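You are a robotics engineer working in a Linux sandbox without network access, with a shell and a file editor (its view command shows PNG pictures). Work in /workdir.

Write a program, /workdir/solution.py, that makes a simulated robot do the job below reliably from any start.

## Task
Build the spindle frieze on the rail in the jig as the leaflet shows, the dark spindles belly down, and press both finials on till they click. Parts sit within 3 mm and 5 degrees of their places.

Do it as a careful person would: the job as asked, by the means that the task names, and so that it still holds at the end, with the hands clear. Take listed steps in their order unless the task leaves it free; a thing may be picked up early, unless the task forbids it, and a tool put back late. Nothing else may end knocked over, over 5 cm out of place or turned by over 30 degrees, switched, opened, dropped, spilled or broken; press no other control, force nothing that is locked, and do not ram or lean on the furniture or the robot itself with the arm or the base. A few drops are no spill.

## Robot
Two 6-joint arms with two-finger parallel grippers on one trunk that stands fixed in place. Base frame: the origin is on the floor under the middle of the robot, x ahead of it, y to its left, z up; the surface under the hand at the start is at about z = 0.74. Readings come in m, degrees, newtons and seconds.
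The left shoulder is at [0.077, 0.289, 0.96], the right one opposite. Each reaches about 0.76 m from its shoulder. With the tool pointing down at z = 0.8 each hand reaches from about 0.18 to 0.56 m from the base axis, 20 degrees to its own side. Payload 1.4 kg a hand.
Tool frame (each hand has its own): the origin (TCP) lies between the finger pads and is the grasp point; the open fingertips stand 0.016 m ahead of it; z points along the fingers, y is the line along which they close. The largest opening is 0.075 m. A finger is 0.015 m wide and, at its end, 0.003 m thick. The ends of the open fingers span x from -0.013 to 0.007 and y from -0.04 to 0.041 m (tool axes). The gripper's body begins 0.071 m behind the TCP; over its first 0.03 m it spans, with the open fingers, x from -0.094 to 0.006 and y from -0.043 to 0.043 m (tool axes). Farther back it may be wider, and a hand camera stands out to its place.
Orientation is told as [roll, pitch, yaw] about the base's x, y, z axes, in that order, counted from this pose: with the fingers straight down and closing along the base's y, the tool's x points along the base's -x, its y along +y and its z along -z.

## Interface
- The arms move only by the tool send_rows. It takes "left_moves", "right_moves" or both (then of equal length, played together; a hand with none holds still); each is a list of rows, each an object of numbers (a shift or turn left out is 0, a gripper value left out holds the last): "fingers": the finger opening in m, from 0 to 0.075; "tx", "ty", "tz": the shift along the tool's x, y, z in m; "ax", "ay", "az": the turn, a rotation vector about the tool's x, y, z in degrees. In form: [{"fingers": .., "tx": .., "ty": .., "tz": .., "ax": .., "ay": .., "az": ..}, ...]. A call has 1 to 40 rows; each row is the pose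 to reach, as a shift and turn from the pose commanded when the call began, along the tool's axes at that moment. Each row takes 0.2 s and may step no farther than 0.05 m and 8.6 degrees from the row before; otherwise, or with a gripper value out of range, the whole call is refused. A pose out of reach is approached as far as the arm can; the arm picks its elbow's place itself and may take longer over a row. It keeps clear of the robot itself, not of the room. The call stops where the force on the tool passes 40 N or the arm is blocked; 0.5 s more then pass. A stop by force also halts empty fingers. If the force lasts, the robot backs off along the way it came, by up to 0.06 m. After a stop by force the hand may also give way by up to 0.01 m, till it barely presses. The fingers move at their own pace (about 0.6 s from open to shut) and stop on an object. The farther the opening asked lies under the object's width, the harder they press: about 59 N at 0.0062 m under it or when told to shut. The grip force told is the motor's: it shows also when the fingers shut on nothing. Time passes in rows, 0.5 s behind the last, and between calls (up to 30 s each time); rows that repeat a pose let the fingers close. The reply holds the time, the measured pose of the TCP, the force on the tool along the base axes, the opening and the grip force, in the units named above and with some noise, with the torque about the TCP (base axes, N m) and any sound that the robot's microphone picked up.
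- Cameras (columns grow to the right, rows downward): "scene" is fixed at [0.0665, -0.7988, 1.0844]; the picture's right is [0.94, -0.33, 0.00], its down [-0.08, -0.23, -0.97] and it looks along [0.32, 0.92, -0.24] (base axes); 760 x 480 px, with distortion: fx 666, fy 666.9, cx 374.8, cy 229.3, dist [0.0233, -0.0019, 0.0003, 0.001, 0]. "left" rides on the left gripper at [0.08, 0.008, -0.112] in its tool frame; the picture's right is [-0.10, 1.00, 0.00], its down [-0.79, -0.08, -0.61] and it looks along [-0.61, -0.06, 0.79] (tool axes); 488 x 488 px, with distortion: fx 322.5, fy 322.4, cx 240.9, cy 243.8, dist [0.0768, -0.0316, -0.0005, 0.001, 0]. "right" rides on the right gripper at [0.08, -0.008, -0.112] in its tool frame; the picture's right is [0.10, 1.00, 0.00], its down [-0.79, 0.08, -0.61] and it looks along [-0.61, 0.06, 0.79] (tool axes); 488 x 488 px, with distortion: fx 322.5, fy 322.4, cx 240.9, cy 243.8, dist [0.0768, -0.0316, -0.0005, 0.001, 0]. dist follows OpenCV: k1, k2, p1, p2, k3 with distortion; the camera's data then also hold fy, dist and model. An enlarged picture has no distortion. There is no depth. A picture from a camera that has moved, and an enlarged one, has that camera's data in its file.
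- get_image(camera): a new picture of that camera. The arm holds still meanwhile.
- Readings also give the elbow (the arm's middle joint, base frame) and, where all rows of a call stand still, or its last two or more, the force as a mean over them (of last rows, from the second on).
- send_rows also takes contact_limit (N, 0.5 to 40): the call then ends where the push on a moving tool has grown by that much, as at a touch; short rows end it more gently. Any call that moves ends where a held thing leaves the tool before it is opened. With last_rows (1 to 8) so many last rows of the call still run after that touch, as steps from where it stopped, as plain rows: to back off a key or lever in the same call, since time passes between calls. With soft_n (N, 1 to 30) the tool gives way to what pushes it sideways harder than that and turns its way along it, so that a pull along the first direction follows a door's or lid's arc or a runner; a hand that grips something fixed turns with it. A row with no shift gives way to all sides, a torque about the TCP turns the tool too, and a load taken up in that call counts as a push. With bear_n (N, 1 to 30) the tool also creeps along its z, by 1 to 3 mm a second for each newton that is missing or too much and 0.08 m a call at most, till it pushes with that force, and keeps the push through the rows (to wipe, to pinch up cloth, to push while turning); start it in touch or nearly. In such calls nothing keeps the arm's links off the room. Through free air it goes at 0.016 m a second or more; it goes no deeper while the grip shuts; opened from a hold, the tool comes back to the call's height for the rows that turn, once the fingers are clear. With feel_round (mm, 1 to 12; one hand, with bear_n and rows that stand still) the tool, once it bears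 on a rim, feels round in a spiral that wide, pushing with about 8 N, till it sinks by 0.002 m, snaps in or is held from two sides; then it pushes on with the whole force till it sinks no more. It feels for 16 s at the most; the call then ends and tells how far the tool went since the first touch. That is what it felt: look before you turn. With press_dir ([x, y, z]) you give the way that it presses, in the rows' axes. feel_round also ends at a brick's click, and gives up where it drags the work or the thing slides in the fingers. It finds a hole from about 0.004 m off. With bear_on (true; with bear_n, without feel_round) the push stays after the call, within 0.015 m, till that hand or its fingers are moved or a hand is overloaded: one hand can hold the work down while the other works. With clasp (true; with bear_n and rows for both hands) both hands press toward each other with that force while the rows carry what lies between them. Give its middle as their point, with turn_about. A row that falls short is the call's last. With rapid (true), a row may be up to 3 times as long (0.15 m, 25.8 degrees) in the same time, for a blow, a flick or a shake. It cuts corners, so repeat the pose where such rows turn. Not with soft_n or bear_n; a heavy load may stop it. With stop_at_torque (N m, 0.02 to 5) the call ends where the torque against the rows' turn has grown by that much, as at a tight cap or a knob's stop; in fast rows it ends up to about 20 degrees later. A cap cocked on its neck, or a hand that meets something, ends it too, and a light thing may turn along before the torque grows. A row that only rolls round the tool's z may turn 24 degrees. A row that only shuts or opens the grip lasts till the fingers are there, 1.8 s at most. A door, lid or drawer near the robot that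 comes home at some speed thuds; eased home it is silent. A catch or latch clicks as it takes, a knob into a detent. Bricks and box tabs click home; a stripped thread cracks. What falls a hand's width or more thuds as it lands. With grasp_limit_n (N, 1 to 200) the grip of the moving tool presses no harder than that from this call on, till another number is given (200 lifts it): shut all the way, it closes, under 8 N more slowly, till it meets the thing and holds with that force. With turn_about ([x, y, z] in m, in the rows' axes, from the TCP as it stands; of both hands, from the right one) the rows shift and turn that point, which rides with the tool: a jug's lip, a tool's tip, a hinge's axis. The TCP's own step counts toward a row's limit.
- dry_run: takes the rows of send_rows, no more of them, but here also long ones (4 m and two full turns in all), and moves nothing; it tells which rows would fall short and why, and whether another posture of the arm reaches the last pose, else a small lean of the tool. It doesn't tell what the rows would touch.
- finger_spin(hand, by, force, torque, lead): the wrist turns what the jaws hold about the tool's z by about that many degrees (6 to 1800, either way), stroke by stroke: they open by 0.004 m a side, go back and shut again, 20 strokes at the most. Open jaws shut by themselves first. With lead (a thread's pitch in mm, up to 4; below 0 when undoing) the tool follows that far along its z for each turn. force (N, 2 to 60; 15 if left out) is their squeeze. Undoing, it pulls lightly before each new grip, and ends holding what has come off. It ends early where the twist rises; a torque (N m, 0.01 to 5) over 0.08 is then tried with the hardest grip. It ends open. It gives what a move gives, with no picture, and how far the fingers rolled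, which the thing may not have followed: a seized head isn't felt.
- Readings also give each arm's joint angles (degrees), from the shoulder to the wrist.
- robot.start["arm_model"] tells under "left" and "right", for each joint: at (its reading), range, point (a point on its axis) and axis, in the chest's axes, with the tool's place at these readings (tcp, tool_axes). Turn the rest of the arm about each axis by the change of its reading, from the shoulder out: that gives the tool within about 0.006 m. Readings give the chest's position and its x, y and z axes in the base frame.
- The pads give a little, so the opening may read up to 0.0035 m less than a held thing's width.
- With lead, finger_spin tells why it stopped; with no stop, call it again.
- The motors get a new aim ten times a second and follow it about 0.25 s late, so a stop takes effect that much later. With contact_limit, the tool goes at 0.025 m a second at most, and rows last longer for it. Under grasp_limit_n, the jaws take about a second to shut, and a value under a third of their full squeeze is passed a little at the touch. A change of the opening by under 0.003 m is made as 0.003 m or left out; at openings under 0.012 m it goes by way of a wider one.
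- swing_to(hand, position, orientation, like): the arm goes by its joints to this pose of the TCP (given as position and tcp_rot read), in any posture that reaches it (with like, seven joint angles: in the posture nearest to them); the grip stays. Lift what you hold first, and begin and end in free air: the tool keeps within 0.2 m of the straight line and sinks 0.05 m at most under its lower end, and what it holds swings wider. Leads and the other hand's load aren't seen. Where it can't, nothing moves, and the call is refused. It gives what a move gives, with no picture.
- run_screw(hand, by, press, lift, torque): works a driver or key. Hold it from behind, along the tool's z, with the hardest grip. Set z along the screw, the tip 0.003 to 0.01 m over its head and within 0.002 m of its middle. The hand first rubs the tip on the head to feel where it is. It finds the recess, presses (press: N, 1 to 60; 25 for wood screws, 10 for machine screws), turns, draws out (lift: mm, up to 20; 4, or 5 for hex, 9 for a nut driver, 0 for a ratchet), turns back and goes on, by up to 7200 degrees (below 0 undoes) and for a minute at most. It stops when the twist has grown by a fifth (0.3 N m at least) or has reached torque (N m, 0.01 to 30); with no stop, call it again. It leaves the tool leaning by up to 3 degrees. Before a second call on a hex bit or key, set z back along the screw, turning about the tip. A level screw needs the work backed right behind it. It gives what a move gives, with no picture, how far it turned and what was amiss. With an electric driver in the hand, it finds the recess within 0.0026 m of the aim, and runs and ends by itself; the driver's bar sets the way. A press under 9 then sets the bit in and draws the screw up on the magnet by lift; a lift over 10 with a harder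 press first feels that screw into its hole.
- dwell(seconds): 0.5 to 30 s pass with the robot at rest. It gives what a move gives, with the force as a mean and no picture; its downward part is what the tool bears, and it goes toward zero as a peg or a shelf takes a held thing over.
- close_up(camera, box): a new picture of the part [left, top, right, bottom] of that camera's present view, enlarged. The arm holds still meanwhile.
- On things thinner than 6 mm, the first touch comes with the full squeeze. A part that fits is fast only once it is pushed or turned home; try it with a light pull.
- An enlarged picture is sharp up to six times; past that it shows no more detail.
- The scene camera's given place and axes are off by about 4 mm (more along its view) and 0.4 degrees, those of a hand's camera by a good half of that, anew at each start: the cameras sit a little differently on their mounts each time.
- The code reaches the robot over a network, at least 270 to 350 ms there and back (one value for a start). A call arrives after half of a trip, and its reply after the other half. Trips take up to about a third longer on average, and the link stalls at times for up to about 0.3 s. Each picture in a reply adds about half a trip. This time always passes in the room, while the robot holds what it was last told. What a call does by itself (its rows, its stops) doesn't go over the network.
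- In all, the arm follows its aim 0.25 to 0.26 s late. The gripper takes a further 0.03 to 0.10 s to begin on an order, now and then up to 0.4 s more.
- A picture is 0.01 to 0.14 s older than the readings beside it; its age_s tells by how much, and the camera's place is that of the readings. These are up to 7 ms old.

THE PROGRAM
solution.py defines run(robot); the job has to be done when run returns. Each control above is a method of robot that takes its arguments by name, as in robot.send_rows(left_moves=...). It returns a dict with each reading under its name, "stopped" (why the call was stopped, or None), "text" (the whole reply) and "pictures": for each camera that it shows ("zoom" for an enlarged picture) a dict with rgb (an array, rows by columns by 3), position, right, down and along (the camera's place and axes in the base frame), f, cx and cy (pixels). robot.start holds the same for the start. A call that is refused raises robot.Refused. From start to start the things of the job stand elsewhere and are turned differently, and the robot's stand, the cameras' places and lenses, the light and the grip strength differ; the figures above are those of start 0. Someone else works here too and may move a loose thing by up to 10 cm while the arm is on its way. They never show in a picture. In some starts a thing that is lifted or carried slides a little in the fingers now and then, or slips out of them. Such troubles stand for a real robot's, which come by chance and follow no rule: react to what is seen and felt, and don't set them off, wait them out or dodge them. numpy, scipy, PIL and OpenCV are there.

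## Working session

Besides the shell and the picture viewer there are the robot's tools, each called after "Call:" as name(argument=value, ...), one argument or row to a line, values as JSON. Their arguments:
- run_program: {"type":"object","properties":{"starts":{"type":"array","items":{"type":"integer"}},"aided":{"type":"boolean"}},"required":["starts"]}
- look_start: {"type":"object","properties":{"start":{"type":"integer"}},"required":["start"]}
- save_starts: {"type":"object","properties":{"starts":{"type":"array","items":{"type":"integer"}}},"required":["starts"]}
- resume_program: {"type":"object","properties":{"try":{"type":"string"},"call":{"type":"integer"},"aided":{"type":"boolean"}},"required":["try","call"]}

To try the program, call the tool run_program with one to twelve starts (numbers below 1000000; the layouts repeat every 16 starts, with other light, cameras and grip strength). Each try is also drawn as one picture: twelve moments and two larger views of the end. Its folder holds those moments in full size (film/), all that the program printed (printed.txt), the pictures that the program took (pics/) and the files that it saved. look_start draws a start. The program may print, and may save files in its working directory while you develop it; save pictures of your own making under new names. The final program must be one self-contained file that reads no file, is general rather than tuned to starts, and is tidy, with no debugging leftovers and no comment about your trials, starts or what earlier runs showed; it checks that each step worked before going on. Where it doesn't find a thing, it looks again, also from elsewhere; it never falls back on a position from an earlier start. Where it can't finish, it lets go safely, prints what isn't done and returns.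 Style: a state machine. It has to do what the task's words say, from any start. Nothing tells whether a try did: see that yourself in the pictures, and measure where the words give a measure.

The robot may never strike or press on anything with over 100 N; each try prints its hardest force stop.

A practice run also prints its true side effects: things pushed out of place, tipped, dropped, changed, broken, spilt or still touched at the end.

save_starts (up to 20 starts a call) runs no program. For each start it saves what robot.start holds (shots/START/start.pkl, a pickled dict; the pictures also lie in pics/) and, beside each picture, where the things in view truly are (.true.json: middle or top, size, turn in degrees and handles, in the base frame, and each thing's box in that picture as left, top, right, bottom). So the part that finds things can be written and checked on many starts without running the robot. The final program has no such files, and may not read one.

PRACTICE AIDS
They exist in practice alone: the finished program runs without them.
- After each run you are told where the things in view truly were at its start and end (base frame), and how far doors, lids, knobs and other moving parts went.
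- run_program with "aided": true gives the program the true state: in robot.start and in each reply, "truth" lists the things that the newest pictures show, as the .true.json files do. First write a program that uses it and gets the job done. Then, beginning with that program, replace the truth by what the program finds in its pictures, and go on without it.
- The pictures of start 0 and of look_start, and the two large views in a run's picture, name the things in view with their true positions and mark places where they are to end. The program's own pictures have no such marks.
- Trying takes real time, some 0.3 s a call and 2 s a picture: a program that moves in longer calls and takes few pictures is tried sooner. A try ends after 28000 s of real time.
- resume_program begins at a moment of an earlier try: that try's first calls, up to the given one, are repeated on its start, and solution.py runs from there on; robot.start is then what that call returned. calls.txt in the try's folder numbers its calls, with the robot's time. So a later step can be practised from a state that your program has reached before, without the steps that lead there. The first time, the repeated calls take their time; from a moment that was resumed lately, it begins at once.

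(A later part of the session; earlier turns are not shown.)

View /workdir/pics/scenes0.png

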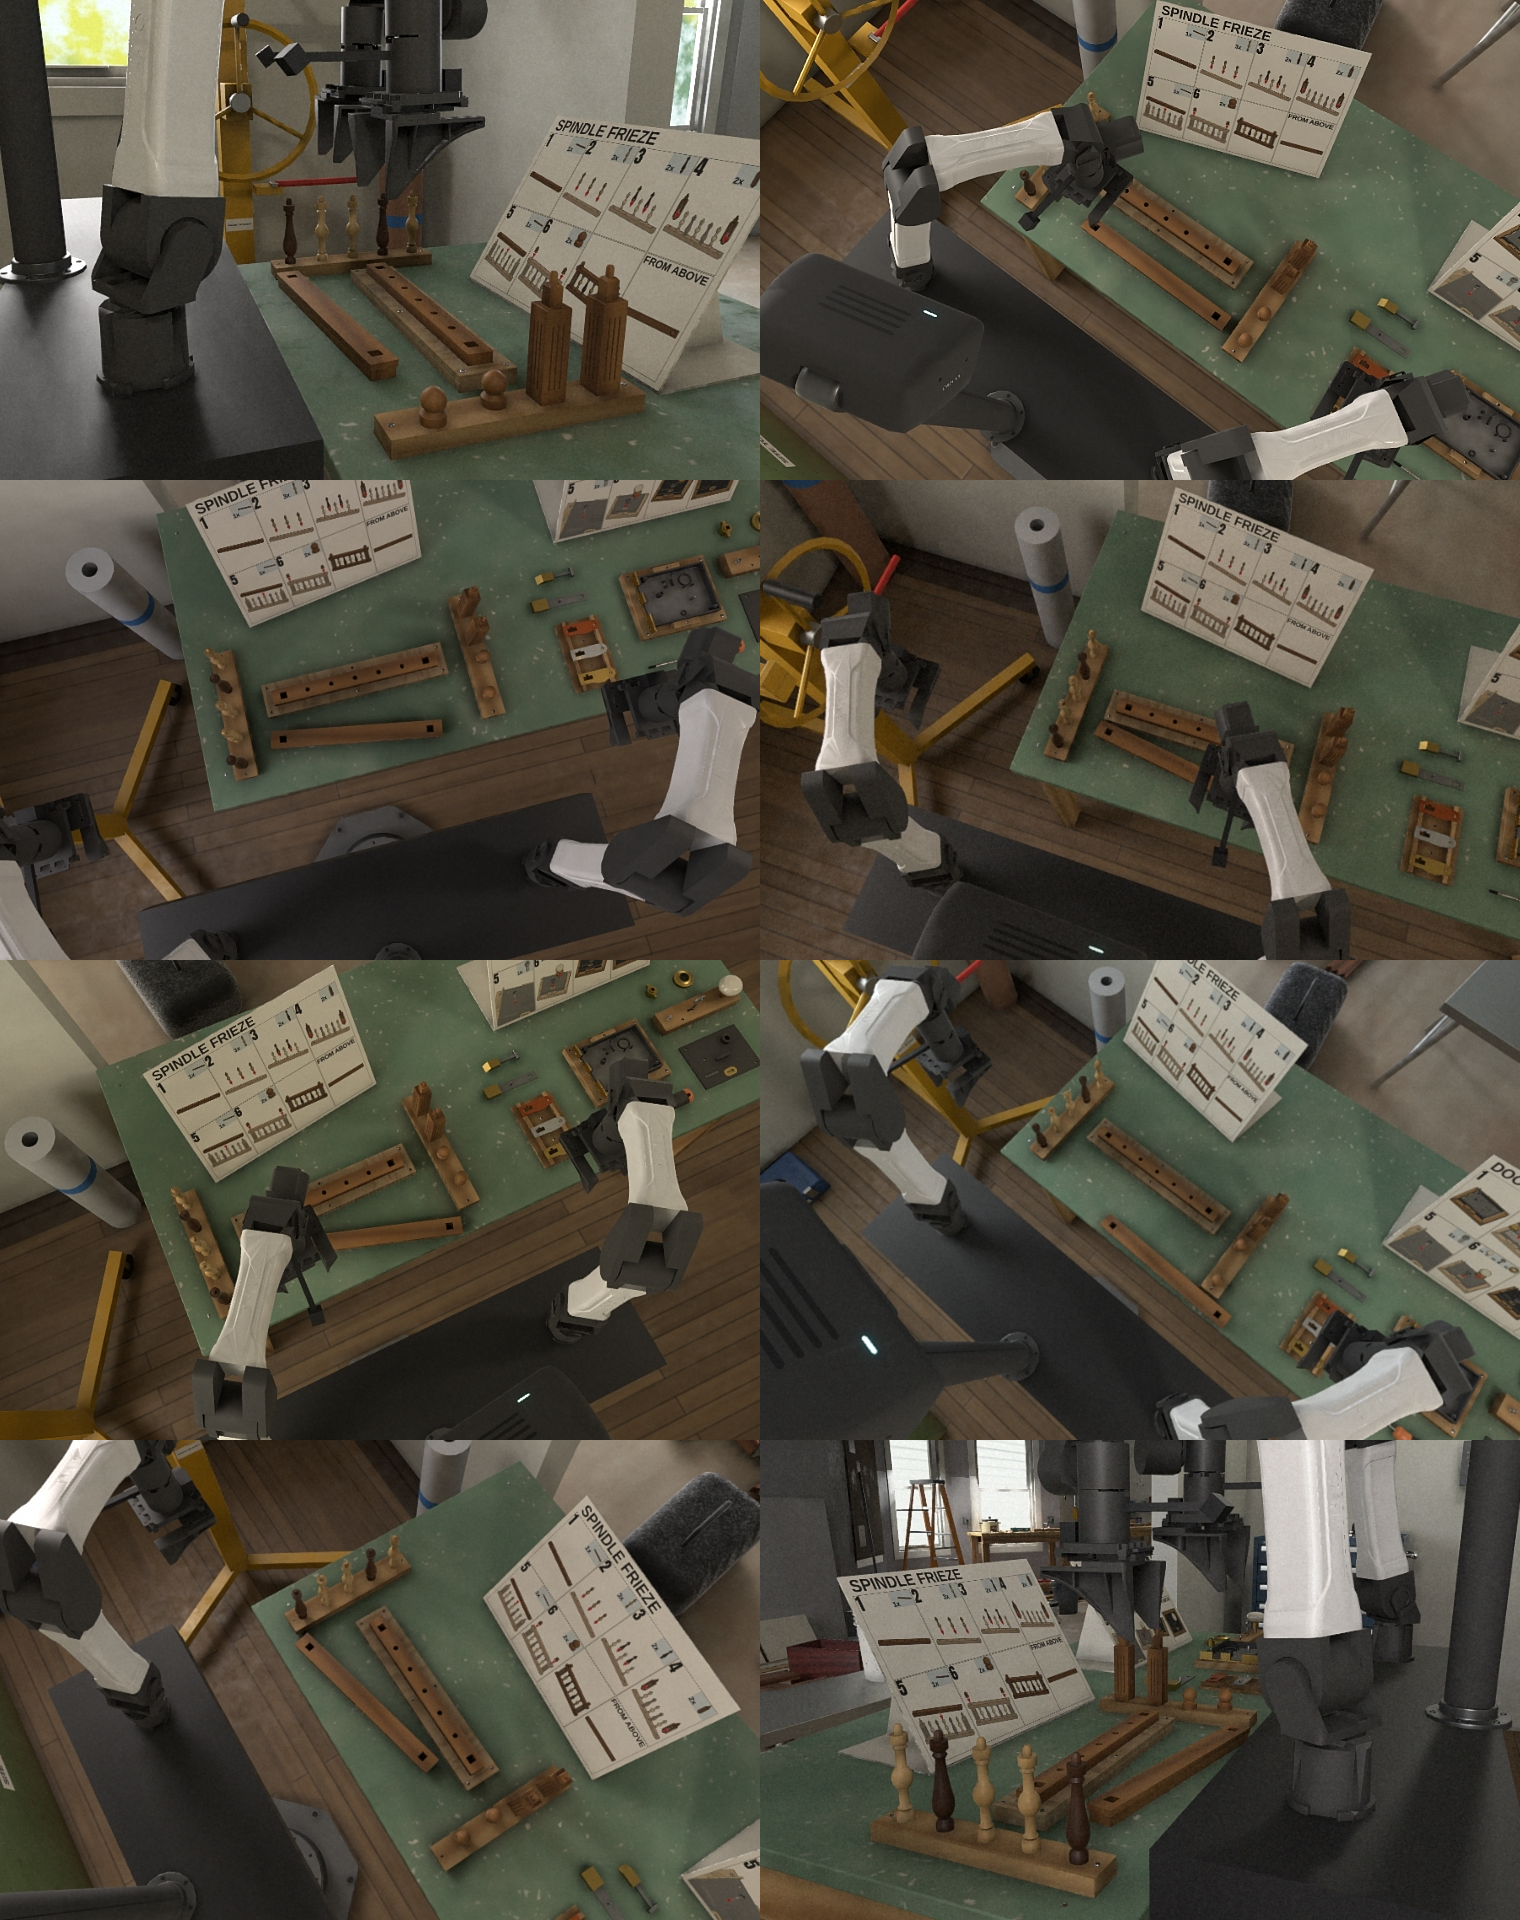

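View /workdir/pics/scenes1.png

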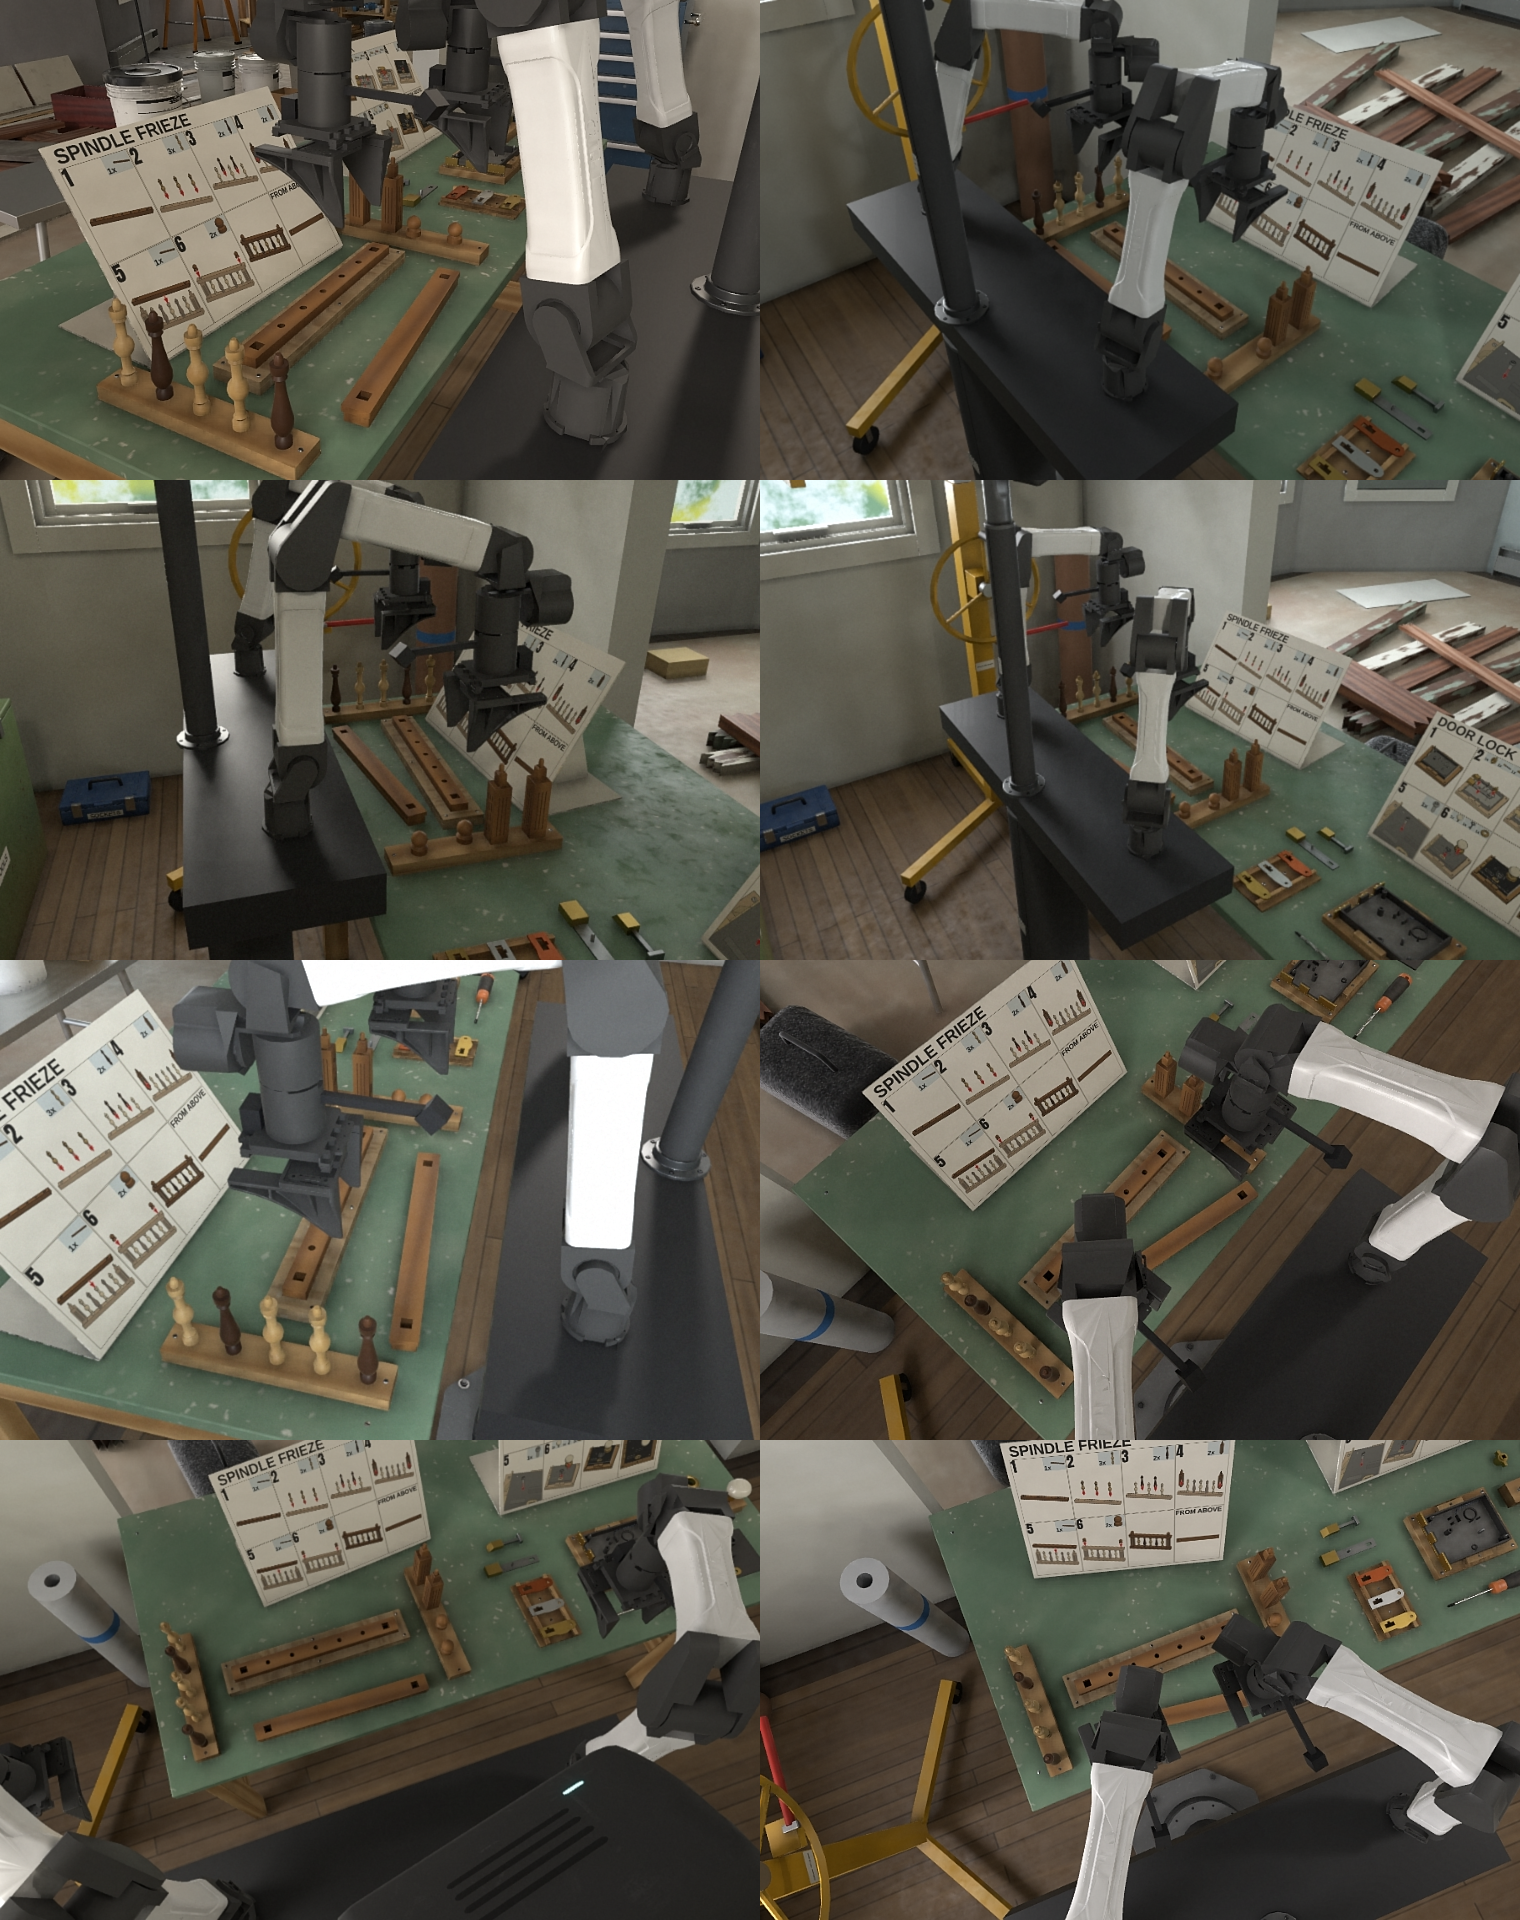

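```bash
cd /workdir; python3 -c "
import json,pickle
names=['acorn finial','ball spindle','vase spindle','end post','top rail','bottom rail','leaflet']
for s in range(16):
    print('--- start',s)
    d=pickle.load(open(f'shots/{s}/start.pkl','rb'))
    print(' L',d['left_position'],d['left_tcp_rot'],' R',d['right_position'],d['right_tcp_rot'])
    p=d['pictures']['scene']; print(' scene',p['position'],p['f'], 'hand f',d['pictures']['left']['f'],d['pictures']['right']['f'],d['pictures']['left']['dist'])
    seen={}
    for c in ['scene','left','right']:
        for t in json.load(open(f'shots/{s}/pics/000_{c}.true.json'))['things']:
            if t['name'] in names: seen[(t['name'],tuple(t.get('centre',[])))]=t
            elif 'size' not in t and s==2: print(t)
    for n in names:
        print('   ',n,[(t.get('centre'),t.get('yaw')) if n not in ('ball spindle','vase spindle') else t['centre'][:2] for k,t in sorted(seen.items()) if k[0]==n])
"

```

```text
--- start 0
 L [0.3171, 0.1046, 0.9735] [-0.5, 0.1, -0.1]  R [0.298, -0.1506, 0.973] [0.1, 0.0, 0.1]
 scene [ 0.0665 -0.7988  1.0844] 666.0 hand f 322.5 322.5 [ 0.0768 -0.0316 -0.0005  0.001   0.    ]
    acorn finial [([0.309, -0.281, 0.778], -87.0), ([0.38, -0.269, 0.778], -103.0)]
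    ball spindle [[0.345, 0.265], [0.4, 0.265], [0.51, 0.265]]
    vase spindle [[0.29, 0.265], [0.455, 0.265]]
    end post [([0.435, -0.275, 0.82], -90.0), ([0.5, -0.275, 0.82], -90.0)]
    top rail [([0.291, 0.031, 0.751], 96.0)]
    bottom rail [([0.41, -0.005, 0.763], -90.0)]
    leaflet [([0.666, -0.064, 0.873], -88.0)]
--- start 1
 L [0.3173, 0.1046, 0.973] [-0.2, 0.0, -0.1]  R [0.2561, -0.47, 1.0106] [-0.7, 0.1, -0.1]
 scene [ 0.0654 -0.2255  2.0996] 666.0 hand f 322.5 322.5 [ 0.0768 -0.0316 -0.0005  0.001   0.    ]
    acorn finial [([0.347, -0.28, 0.778], -102.0), ([0.414, -0.281, 0.778], -87.0)]
    ball spindle [[0.395, 0.265], [0.45, 0.265], [0.56, 0.265]]
    vase spindle [[0.34, 0.265], [0.505, 0.265]]
    end post [([0.485, -0.275, 0.82], -90.0), ([0.55, -0.275, 0.82], -90.0)]
    top rail [([0.357, -0.05, 0.751], 89.0)]
    bottom rail [([0.46, -0.005, 0.763], -90.0)]
    leaflet []
--- start 2
 L [0.2768, 0.4382, 0.9973] [0.5, -0.1, 0.2]  R [0.2438, -0.4869, 0.9729] [-0.6, 0.1, -0.2]
 scene [ 0.2412 -0.0277  1.8697] 525.0 hand f 322.5 322.5 [ 0.0768 -0.0316 -0.0005  0.001   0.    ]
{'name': 'lift crank wheel', 'centre': [0.38, 0.66, 1.017], 'handles': [[0.38, 0.61, 1.17]], 'moves': 'turns', 'axis': [0.0, 1.0, 0.0], 'pivot': [0.38, 0.665, 1.0], 'now': -0.0, 'shut_open': [0.0, 2880.0], 'box': [-26, 275, 6, 337]}
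{'name': 'lift crank wheel', 'centre': [0.38, 0.66, 1.017], 'handles': [[0.38, 0.61, 1.17]], 'moves': 'turns', 'axis': [0.0, 1.0, 0.0], 'pivot': [0.38, 0.665, 1.0], 'now': -0.0, 'shut_open': [0.0, 2880.0], 'box': [436, 143, 492, 470]}
{'name': 'lift crank wheel', 'centre': [0.38, 0.66, 1.017], 'handles': [[0.38, 0.61, 1.17]], 'moves': 'turns', 'axis': [0.0, 1.0, 0.0], 'pivot': [0.38, 0.665, 1.0], 'now': -0.0, 'shut_open': [0.0, 2880.0]}
    acorn finial [([0.409, -0.324, 0.778], -113.0), ([0.488, -0.333, 0.778], -84.0)]
    ball spindle [[0.445, 0.215], [0.5, 0.215], [0.61, 0.215]]
    vase spindle [[0.39, 0.215], [0.555, 0.215]]
    end post [([0.535, -0.325, 0.82], -90.0), ([0.6, -0.325, 0.82], -90.0)]
    top rail [([0.394, -0.03, 0.751], -100.0)]
    bottom rail []
    leaflet []
--- start 3
 L [0.2774, 0.4388, 1.0178] [0.5, 0.0, 0.1]  R [0.301, -0.1434, 0.9731] [0.3, 0.1, 0.2]
 scene [ 0.0315 -0.0806  2.0902] 666.0 hand f 322.5 322.5 [ 0.0768 -0.0316 -0.0005  0.001   0.    ]
    acorn finial [([0.422, -0.333, 0.778], -87.0), ([0.491, -0.329, 0.778], -84.0)]
    ball spindle [[0.445, 0.215], [0.5, 0.215], [0.61, 0.215]]
    vase spindle [[0.39, 0.215], [0.555, 0.215]]
    end post [([0.535, -0.325, 0.82], -90.0), ([0.6, -0.325, 0.82], -90.0)]
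    top rail [([0.425, -0.03, 0.751], 82.0)]
    bottom rail [([0.51, -0.055, 0.763], -90.0)]
    leaflet []
--- start 4
 L [0.3199, 0.0971, 0.9728] [0.0, -0.1, -0.2]  R [0.2552, -0.4689, 0.9717] [-0.5, 0.1, -0.1]
 scene [0.0838 0.071  2.1046] 666.0 hand f 322.5 322.5 [ 0.0768 -0.0316 -0.0005  0.001   0.    ]
    acorn finial [([0.417, -0.281, 0.778], -90.0), ([0.483, -0.273, 0.778], -88.0)]
    ball spindle [[0.445, 0.265], [0.5, 0.265], [0.61, 0.265]]
    vase spindle [[0.39, 0.265], [0.555, 0.265]]
    end post [([0.535, -0.275, 0.82], -90.0), ([0.6, -0.275, 0.82], -90.0)]
    top rail [([0.382, -0.065, 0.751], 72.0)]
    bottom rail [([0.51, -0.005, 0.763], -90.0)]
    leaflet []
--- start 5
 L [0.2531, 0.4744, 0.9694] [0.3, 0.4, 0.0]  R [0.2684, -0.4539, 0.9723] [-0.6, 0.2, 0.0]
 scene [ 0.1175 -0.1633  1.7999] 450.5 hand f 322.5 322.5 [ 0.0768 -0.0316 -0.0005  0.001   0.    ]
    acorn finial [([0.341, -0.224, 0.778], -106.0), ([0.44, -0.218, 0.778], -82.0)]
    ball spindle [[0.395, 0.315], [0.45, 0.315], [0.56, 0.315]]
    vase spindle [[0.34, 0.315], [0.505, 0.315]]
    end post [([0.485, -0.225, 0.82], -90.0), ([0.55, -0.225, 0.82], -90.0)]
    top rail [([0.286, -0.112, 0.751], -91.0)]
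    bottom rail []
    leaflet []
--- start 6
 L [0.2216, 0.5058, 0.9966] [0.6, 0.0, 0.1]  R [0.2909, -0.4145, 0.9726] [-0.5, 0.0, -0.2]
 scene [ 0.2496 -0.1389  1.8527] 585.0 hand f 322.5 322.5 [ 0.0768 -0.0316 -0.0005  0.001   0.    ]
    acorn finial [([0.417, -0.169, 0.778], -91.0), ([0.486, -0.166, 0.778], -90.0)]
    ball spindle [[0.445, 0.365], [0.5, 0.365], [0.61, 0.365]]
    vase spindle [[0.39, 0.365], [0.555, 0.365]]
    end post [([0.535, -0.175, 0.82], -90.0), ([0.6, -0.175, 0.82], -90.0)]
    top rail [([0.403, 0.144, 0.751], 103.0)]
    bottom rail []
    leaflet []
--- start 7
 L [0.2944, 0.1567, 0.9733] [-0.2, 0.1, -0.1]  R [0.2616, -0.0784, 1.0024] [0.2, 0.0, 0.1]
 scene [-0.0067  0.8266  1.0909] 666.0 hand f 322.5 322.5 [ 0.0768 -0.0316 -0.0005  0.001   0.    ]
    acorn finial [([0.314, -0.236, 0.778], -89.0), ([0.372, -0.219, 0.778], -89.0)]
    ball spindle [[0.345, 0.315], [0.4, 0.315], [0.51, 0.315]]
    vase spindle [[0.29, 0.315], [0.455, 0.315]]
    end post [([0.435, -0.225, 0.82], -90.0), ([0.5, -0.225, 0.82], -90.0)]
    top rail [([0.295, 0.025, 0.751], 80.0)]
    bottom rail [([0.41, 0.045, 0.763], -90.0)]
    leaflet []
--- start 8
 L [0.3399, 0.2031, 0.9728] [0.2, -0.2, -0.1]  R [0.2694, -0.0456, 0.9731] [0.3, 0.0, 0.1]
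 scene [0.006  0.7971 1.2484] 666.0 hand f 322.5 322.5 [ 0.0768 -0.0316 -0.0005  0.001   0.    ]
    acorn finial [([0.366, -0.179, 0.778], -100.0), ([0.44, -0.172, 0.778], -96.0)]
    ball spindle [[0.395, 0.365], [0.45, 0.365], [0.56, 0.365]]
    vase spindle [[0.34, 0.365], [0.505, 0.365]]
    end post [([0.485, -0.175, 0.82], -90.0), ([0.55, -0.175, 0.82], -90.0)]
    top rail [([0.317, 0.104, 0.751], -85.0)]
    bottom rail [([0.46, 0.095, 0.763], -90.0)]
    leaflet [([0.653, 0.102, 0.873], -94.0)]
--- start 9
 L [0.2663, 0.0597, 1.0119] [-0.4, 0.1, -0.1]  R [0.3366, -0.2072, 0.973] [0.3, -0.2, 0.1]
 scene [-0.3617 -0.8312  1.624 ] 666.0 hand f 322.5 322.5 [ 0.0768 -0.0316 -0.0005  0.001   0.    ]
    acorn finial [([0.244, -0.315, 0.778], -89.0), ([0.343, -0.337, 0.778], -90.0)]
    ball spindle [[0.295, 0.215], [0.35, 0.215], [0.46, 0.215]]
    vase spindle [[0.24, 0.215], [0.405, 0.215]]
    end post [([0.385, -0.325, 0.82], -90.0), ([0.45, -0.325, 0.82], -90.0)]
    top rail [([0.236, -0.009, 0.751], -88.0)]
    bottom rail [([0.36, -0.055, 0.763], -90.0)]
    leaflet [([0.686, -0.161, 0.873], -85.0)]
--- start 10
 L [0.3085, 0.1301, 0.9728] [0.1, -0.2, -0.1]  R [0.3072, -0.2991, 0.973] [0.2, 0.0, 0.2]
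 scene [-0.0205 -1.0751  1.3791] 666.0 hand f 322.5 322.5 [ 0.0768 -0.0316 -0.0005  0.001   0.    ]
    acorn finial [([0.259, -0.275, 0.778], -89.0), ([0.336, -0.266, 0.778], -83.0)]
    ball spindle [[0.295, 0.265], [0.35, 0.265], [0.46, 0.265]]
    vase spindle [[0.24, 0.265], [0.405, 0.265]]
    end post [([0.385, -0.275, 0.82], -90.0), ([0.45, -0.275, 0.82], -90.0)]
    top rail [([0.259, 0.0, 0.751], 99.0)]
    bottom rail [([0.36, -0.005, 0.763], -90.0)]
    leaflet [([0.548, 0.006, 0.873], -84.0)]
--- start 11
 L [0.3079, 0.2904, 1.0139] [0.2, 0.0, -0.2]  R [0.2691, -0.0468, 0.973] [0.2, 0.0, 0.1]
 scene [-0.4986 -1.0857  1.6893] 666.0 hand f 322.5 322.5 [ 0.0768 -0.0316 -0.0005  0.001   0.    ]
    acorn finial [([0.255, -0.171, 0.778], -98.0), ([0.33, -0.183, 0.778], -85.0)]
    ball spindle [[0.295, 0.365], [0.35, 0.365], [0.46, 0.365]]
    vase spindle [[0.24, 0.365], [0.405, 0.365]]
    end post [([0.385, -0.175, 0.82], -90.0), ([0.45, -0.175, 0.82], -90.0)]
    top rail [([0.232, 0.073, 0.751], -79.0)]
    bottom rail [([0.36, 0.095, 0.763], -90.0)]
    leaflet []
--- start 12
 L [0.3283, 0.3028, 0.9727] [0.2, -0.1, -0.1]  R [0.2729, -0.0132, 0.9731] [0.4, 0.0, 0.1]
 scene [0.1795 0.7818 1.4333] 666.0 hand f 322.5 322.5 [ 0.0768 -0.0316 -0.0005  0.001   0.    ]
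    acorn finial [([0.321, -0.168, 0.778], -102.0), ([0.37, -0.17, 0.778], -81.0)]
    ball spindle [[0.345, 0.365], [0.4, 0.365], [0.51, 0.365]]
    vase spindle [[0.29, 0.365], [0.455, 0.365]]
    end post [([0.435, -0.175, 0.82], -90.0), ([0.5, -0.175, 0.82], -90.0)]
    top rail [([0.277, 0.127, 0.751], -85.0)]
    bottom rail [([0.41, 0.095, 0.763], -90.0)]
    leaflet [([0.691, 0.19, 0.873], -94.0)]
--- start 13
 L [0.2704, 0.0414, 0.9948] [0.0, -0.2, -0.2]  R [0.2971, -0.2599, 1.0042] [0.1, 0.0, 0.1]
 scene [0.2155 0.1085 1.7517] 564.3 hand f 322.5 322.5 [ 0.0768 -0.0316 -0.0005  0.001   0.    ]
    acorn finial [([0.341, -0.386, 0.778], -88.0), ([0.394, -0.374, 0.778], -84.0)]
    ball spindle [[0.395, 0.165], [0.45, 0.165], [0.56, 0.165]]
    vase spindle [[0.34, 0.165], [0.505, 0.165]]
    end post [([0.485, -0.375, 0.82], -90.0), ([0.55, -0.375, 0.82], -90.0)]
    top rail [([0.333, -0.147, 0.751], -104.0)]
    bottom rail [([0.46, -0.105, 0.763], -90.0)]
    leaflet []
--- start 14
 L [0.2452, 0.4815, 1.0226] [0.5, 0.1, 0.1]  R [0.2753, -0.4417, 1.0047] [-0.5, -0.1, -0.1]
 scene [0.0304 0.0769 1.7937] 534.6 hand f 322.5 322.5 [ 0.0768 -0.0316 -0.0005  0.001   0.    ]
    acorn finial [([0.42, -0.217, 0.778], -93.0), ([0.479, -0.228, 0.778], -87.0)]
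    ball spindle [[0.445, 0.315], [0.5, 0.315], [0.61, 0.315]]
    vase spindle [[0.39, 0.315], [0.555, 0.315]]
    end post [([0.535, -0.225, 0.82], -90.0), ([0.6, -0.225, 0.82], -90.0)]
    top rail [([0.372, 0.031, 0.751], -92.0)]
    bottom rail []
    leaflet []
--- start 15
 L [0.3121, 0.1204, 0.9948] [0.1, -0.1, -0.1]  R [0.3171, -0.1043, 0.9732] [0.3, 0.1, 0.1]
 scene [0.3251 0.1234 1.8097] 509.4 hand f 322.5 322.5 [ 0.0768 -0.0316 -0.0005  0.001   0.    ]
    acorn finial [([0.401, -0.27, 0.778], -85.0), ([0.489, -0.267, 0.778], -90.0)]
    ball spindle [[0.445, 0.265], [0.5, 0.265], [0.61, 0.265]]
    vase spindle [[0.39, 0.265], [0.555, 0.265]]
    end post [([0.535, -0.275, 0.82], -90.0), ([0.6, -0.275, 0.82], -90.0)]
    top rail [([0.379, -0.025, 0.751], -98.0)]
    bottom rail [([0.51, -0.005, 0.763], -90.0)]
    leaflet []
```

Call:
look_start(
  start=7,
)

```text
t: 0.0
left_position: [0.2944, 0.1567, 0.9733]
left_tcp_rot: [-0.2, 0.1, -0.1]
left_force: [-0.1, -0.8, 0.6]
left_wrist_torque: [-0.01, 0.02, 0.01]
left_grip_width: 0.0749
left_grip_force: 0.0
left_joint angles: [27.1, 8.9, 0.0, 96.5, 74.6, 89.7, 26.9]
left_elbow: [0.114, 0.272, 1.221]
right_position: [0.2616, -0.0784, 1.0024]
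right_tcp_rot: [0.2, 0.0, 0.1]
right_force: [0.3, -0.3, 0.7]
right_wrist_torque: [0.05, 0.0, 0.0]
right_grip_width: 0.0749
right_grip_force: 0.1
right_joint angles: [42.0, 13.0, 0.0, 85.0, 81.9, 89.8, 41.9]
right_elbow: [0.119, -0.2469, 1.217]
chest position: [0.0, -0.0002, 0.9602]
chest axes: [[1.0, 0.0, 0.0], [0.0, 1.0, 0.0], [0.0, 0.0, 1.0]]
pictures: runs/002_start7/pics/000_scene.png, runs/002_start7/pics/000_right.png, runs/002_start7/pics/000_left.png
```

View /workdir/runs/002_start7/pics/000_scene.png

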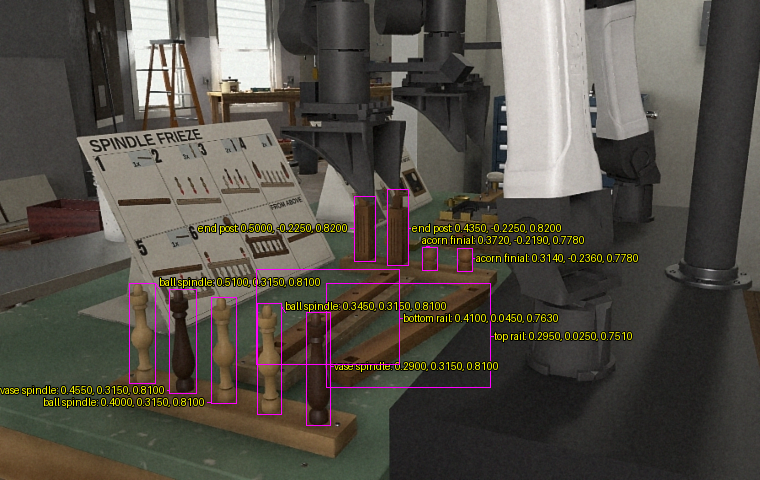

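```bash
cd /workdir; ls runs runs/*; python3 -c "
from PIL import Image
for k in range(1):
    im=Image.new('RGB',(488*4,488*4))
    for i in range(8):
        im.paste(Image.open(f'/workdir/shots/{k*8+i}/pics/000_left.png'),((i%2)*976+488,(i//2)*488))
        im.paste(Image.open(f'/workdir/shots/{k*8+i}/pics/000_right.png'),((i%2)*976,(i//2)*488))
    im.save(f'/workdir/pics/hands{k}.png')
"
```

```text
runs:
002_start7

runs/002_start7:
pics
```

View /workdir/pics/hands0.png

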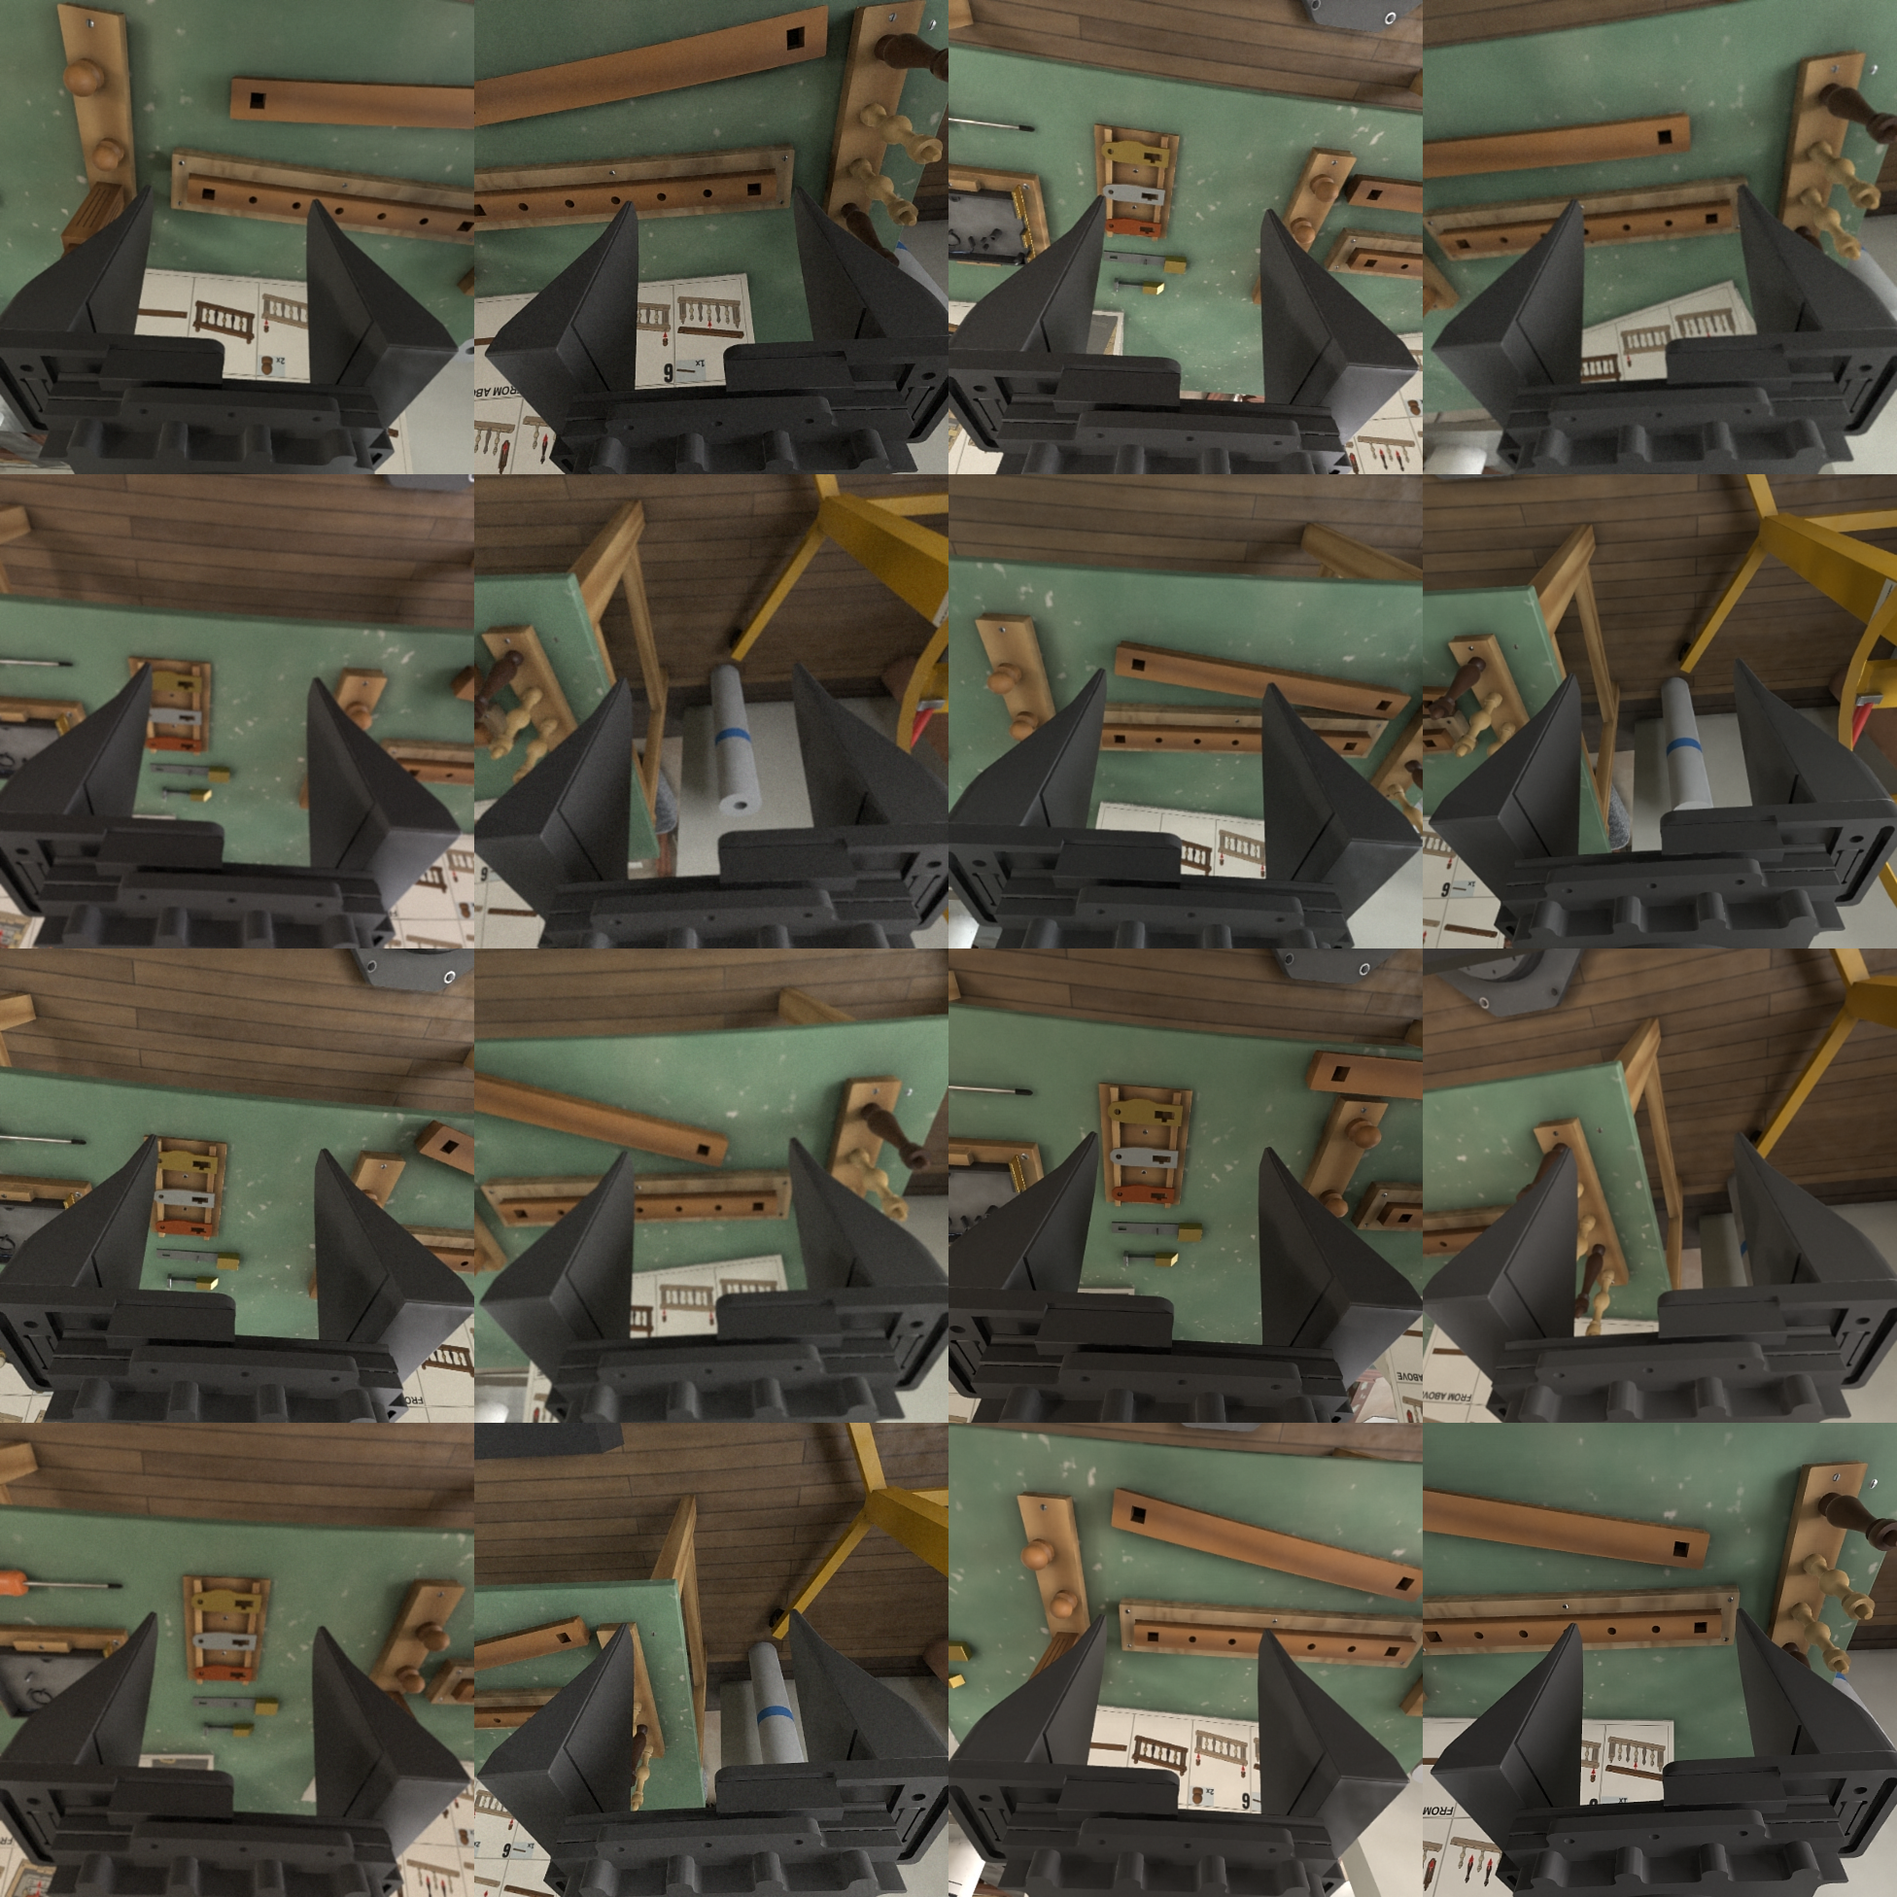

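```bash
cd /workdir; cat > solution.py <<'EOF'
import numpy as np, pickle
def run(robot):
    tr = robot.start.get("truth")
    print(type(tr)); print(tr)
    print([k for k in robot.start])
    pic = robot.start["pictures"]["scene"]
    def proj(P):
        d = np.array(P)-pic["position"]
        z = d@pic["along"]
        return np.array([pic["cx"]+pic["f"]*(d@pic["right"])/z, pic["cy"]+pic["f"]*(d@pic["down"])/z])
    x0 = robot.start["pictures"]["scene"]["position"][1]
    if x0 < 0:
        boxes = [[470,110,760,400],[520,255,640,410],[410,360,520,440],[530,260,630,330],[270,180,430,280],[330,320,520,400]]
    else:
        boxes = [[40,80,350,360],[95,290,215,420],[190,310,310,460],[60,130,200,260],[170,110,310,240],[100,220,240,350],[200,190,340,320]]
    for i,b in enumerate(boxes):
        r = robot.close_up(camera="scene", box=b)
        p = r["pictures"]["zoom"]
        print(i, list(r["pictures"]), p["rgb"].shape, {k:v for k,v in p.items() if k!="rgb"})
    print(r["text"])
EOF
```

```text
(no output)
```

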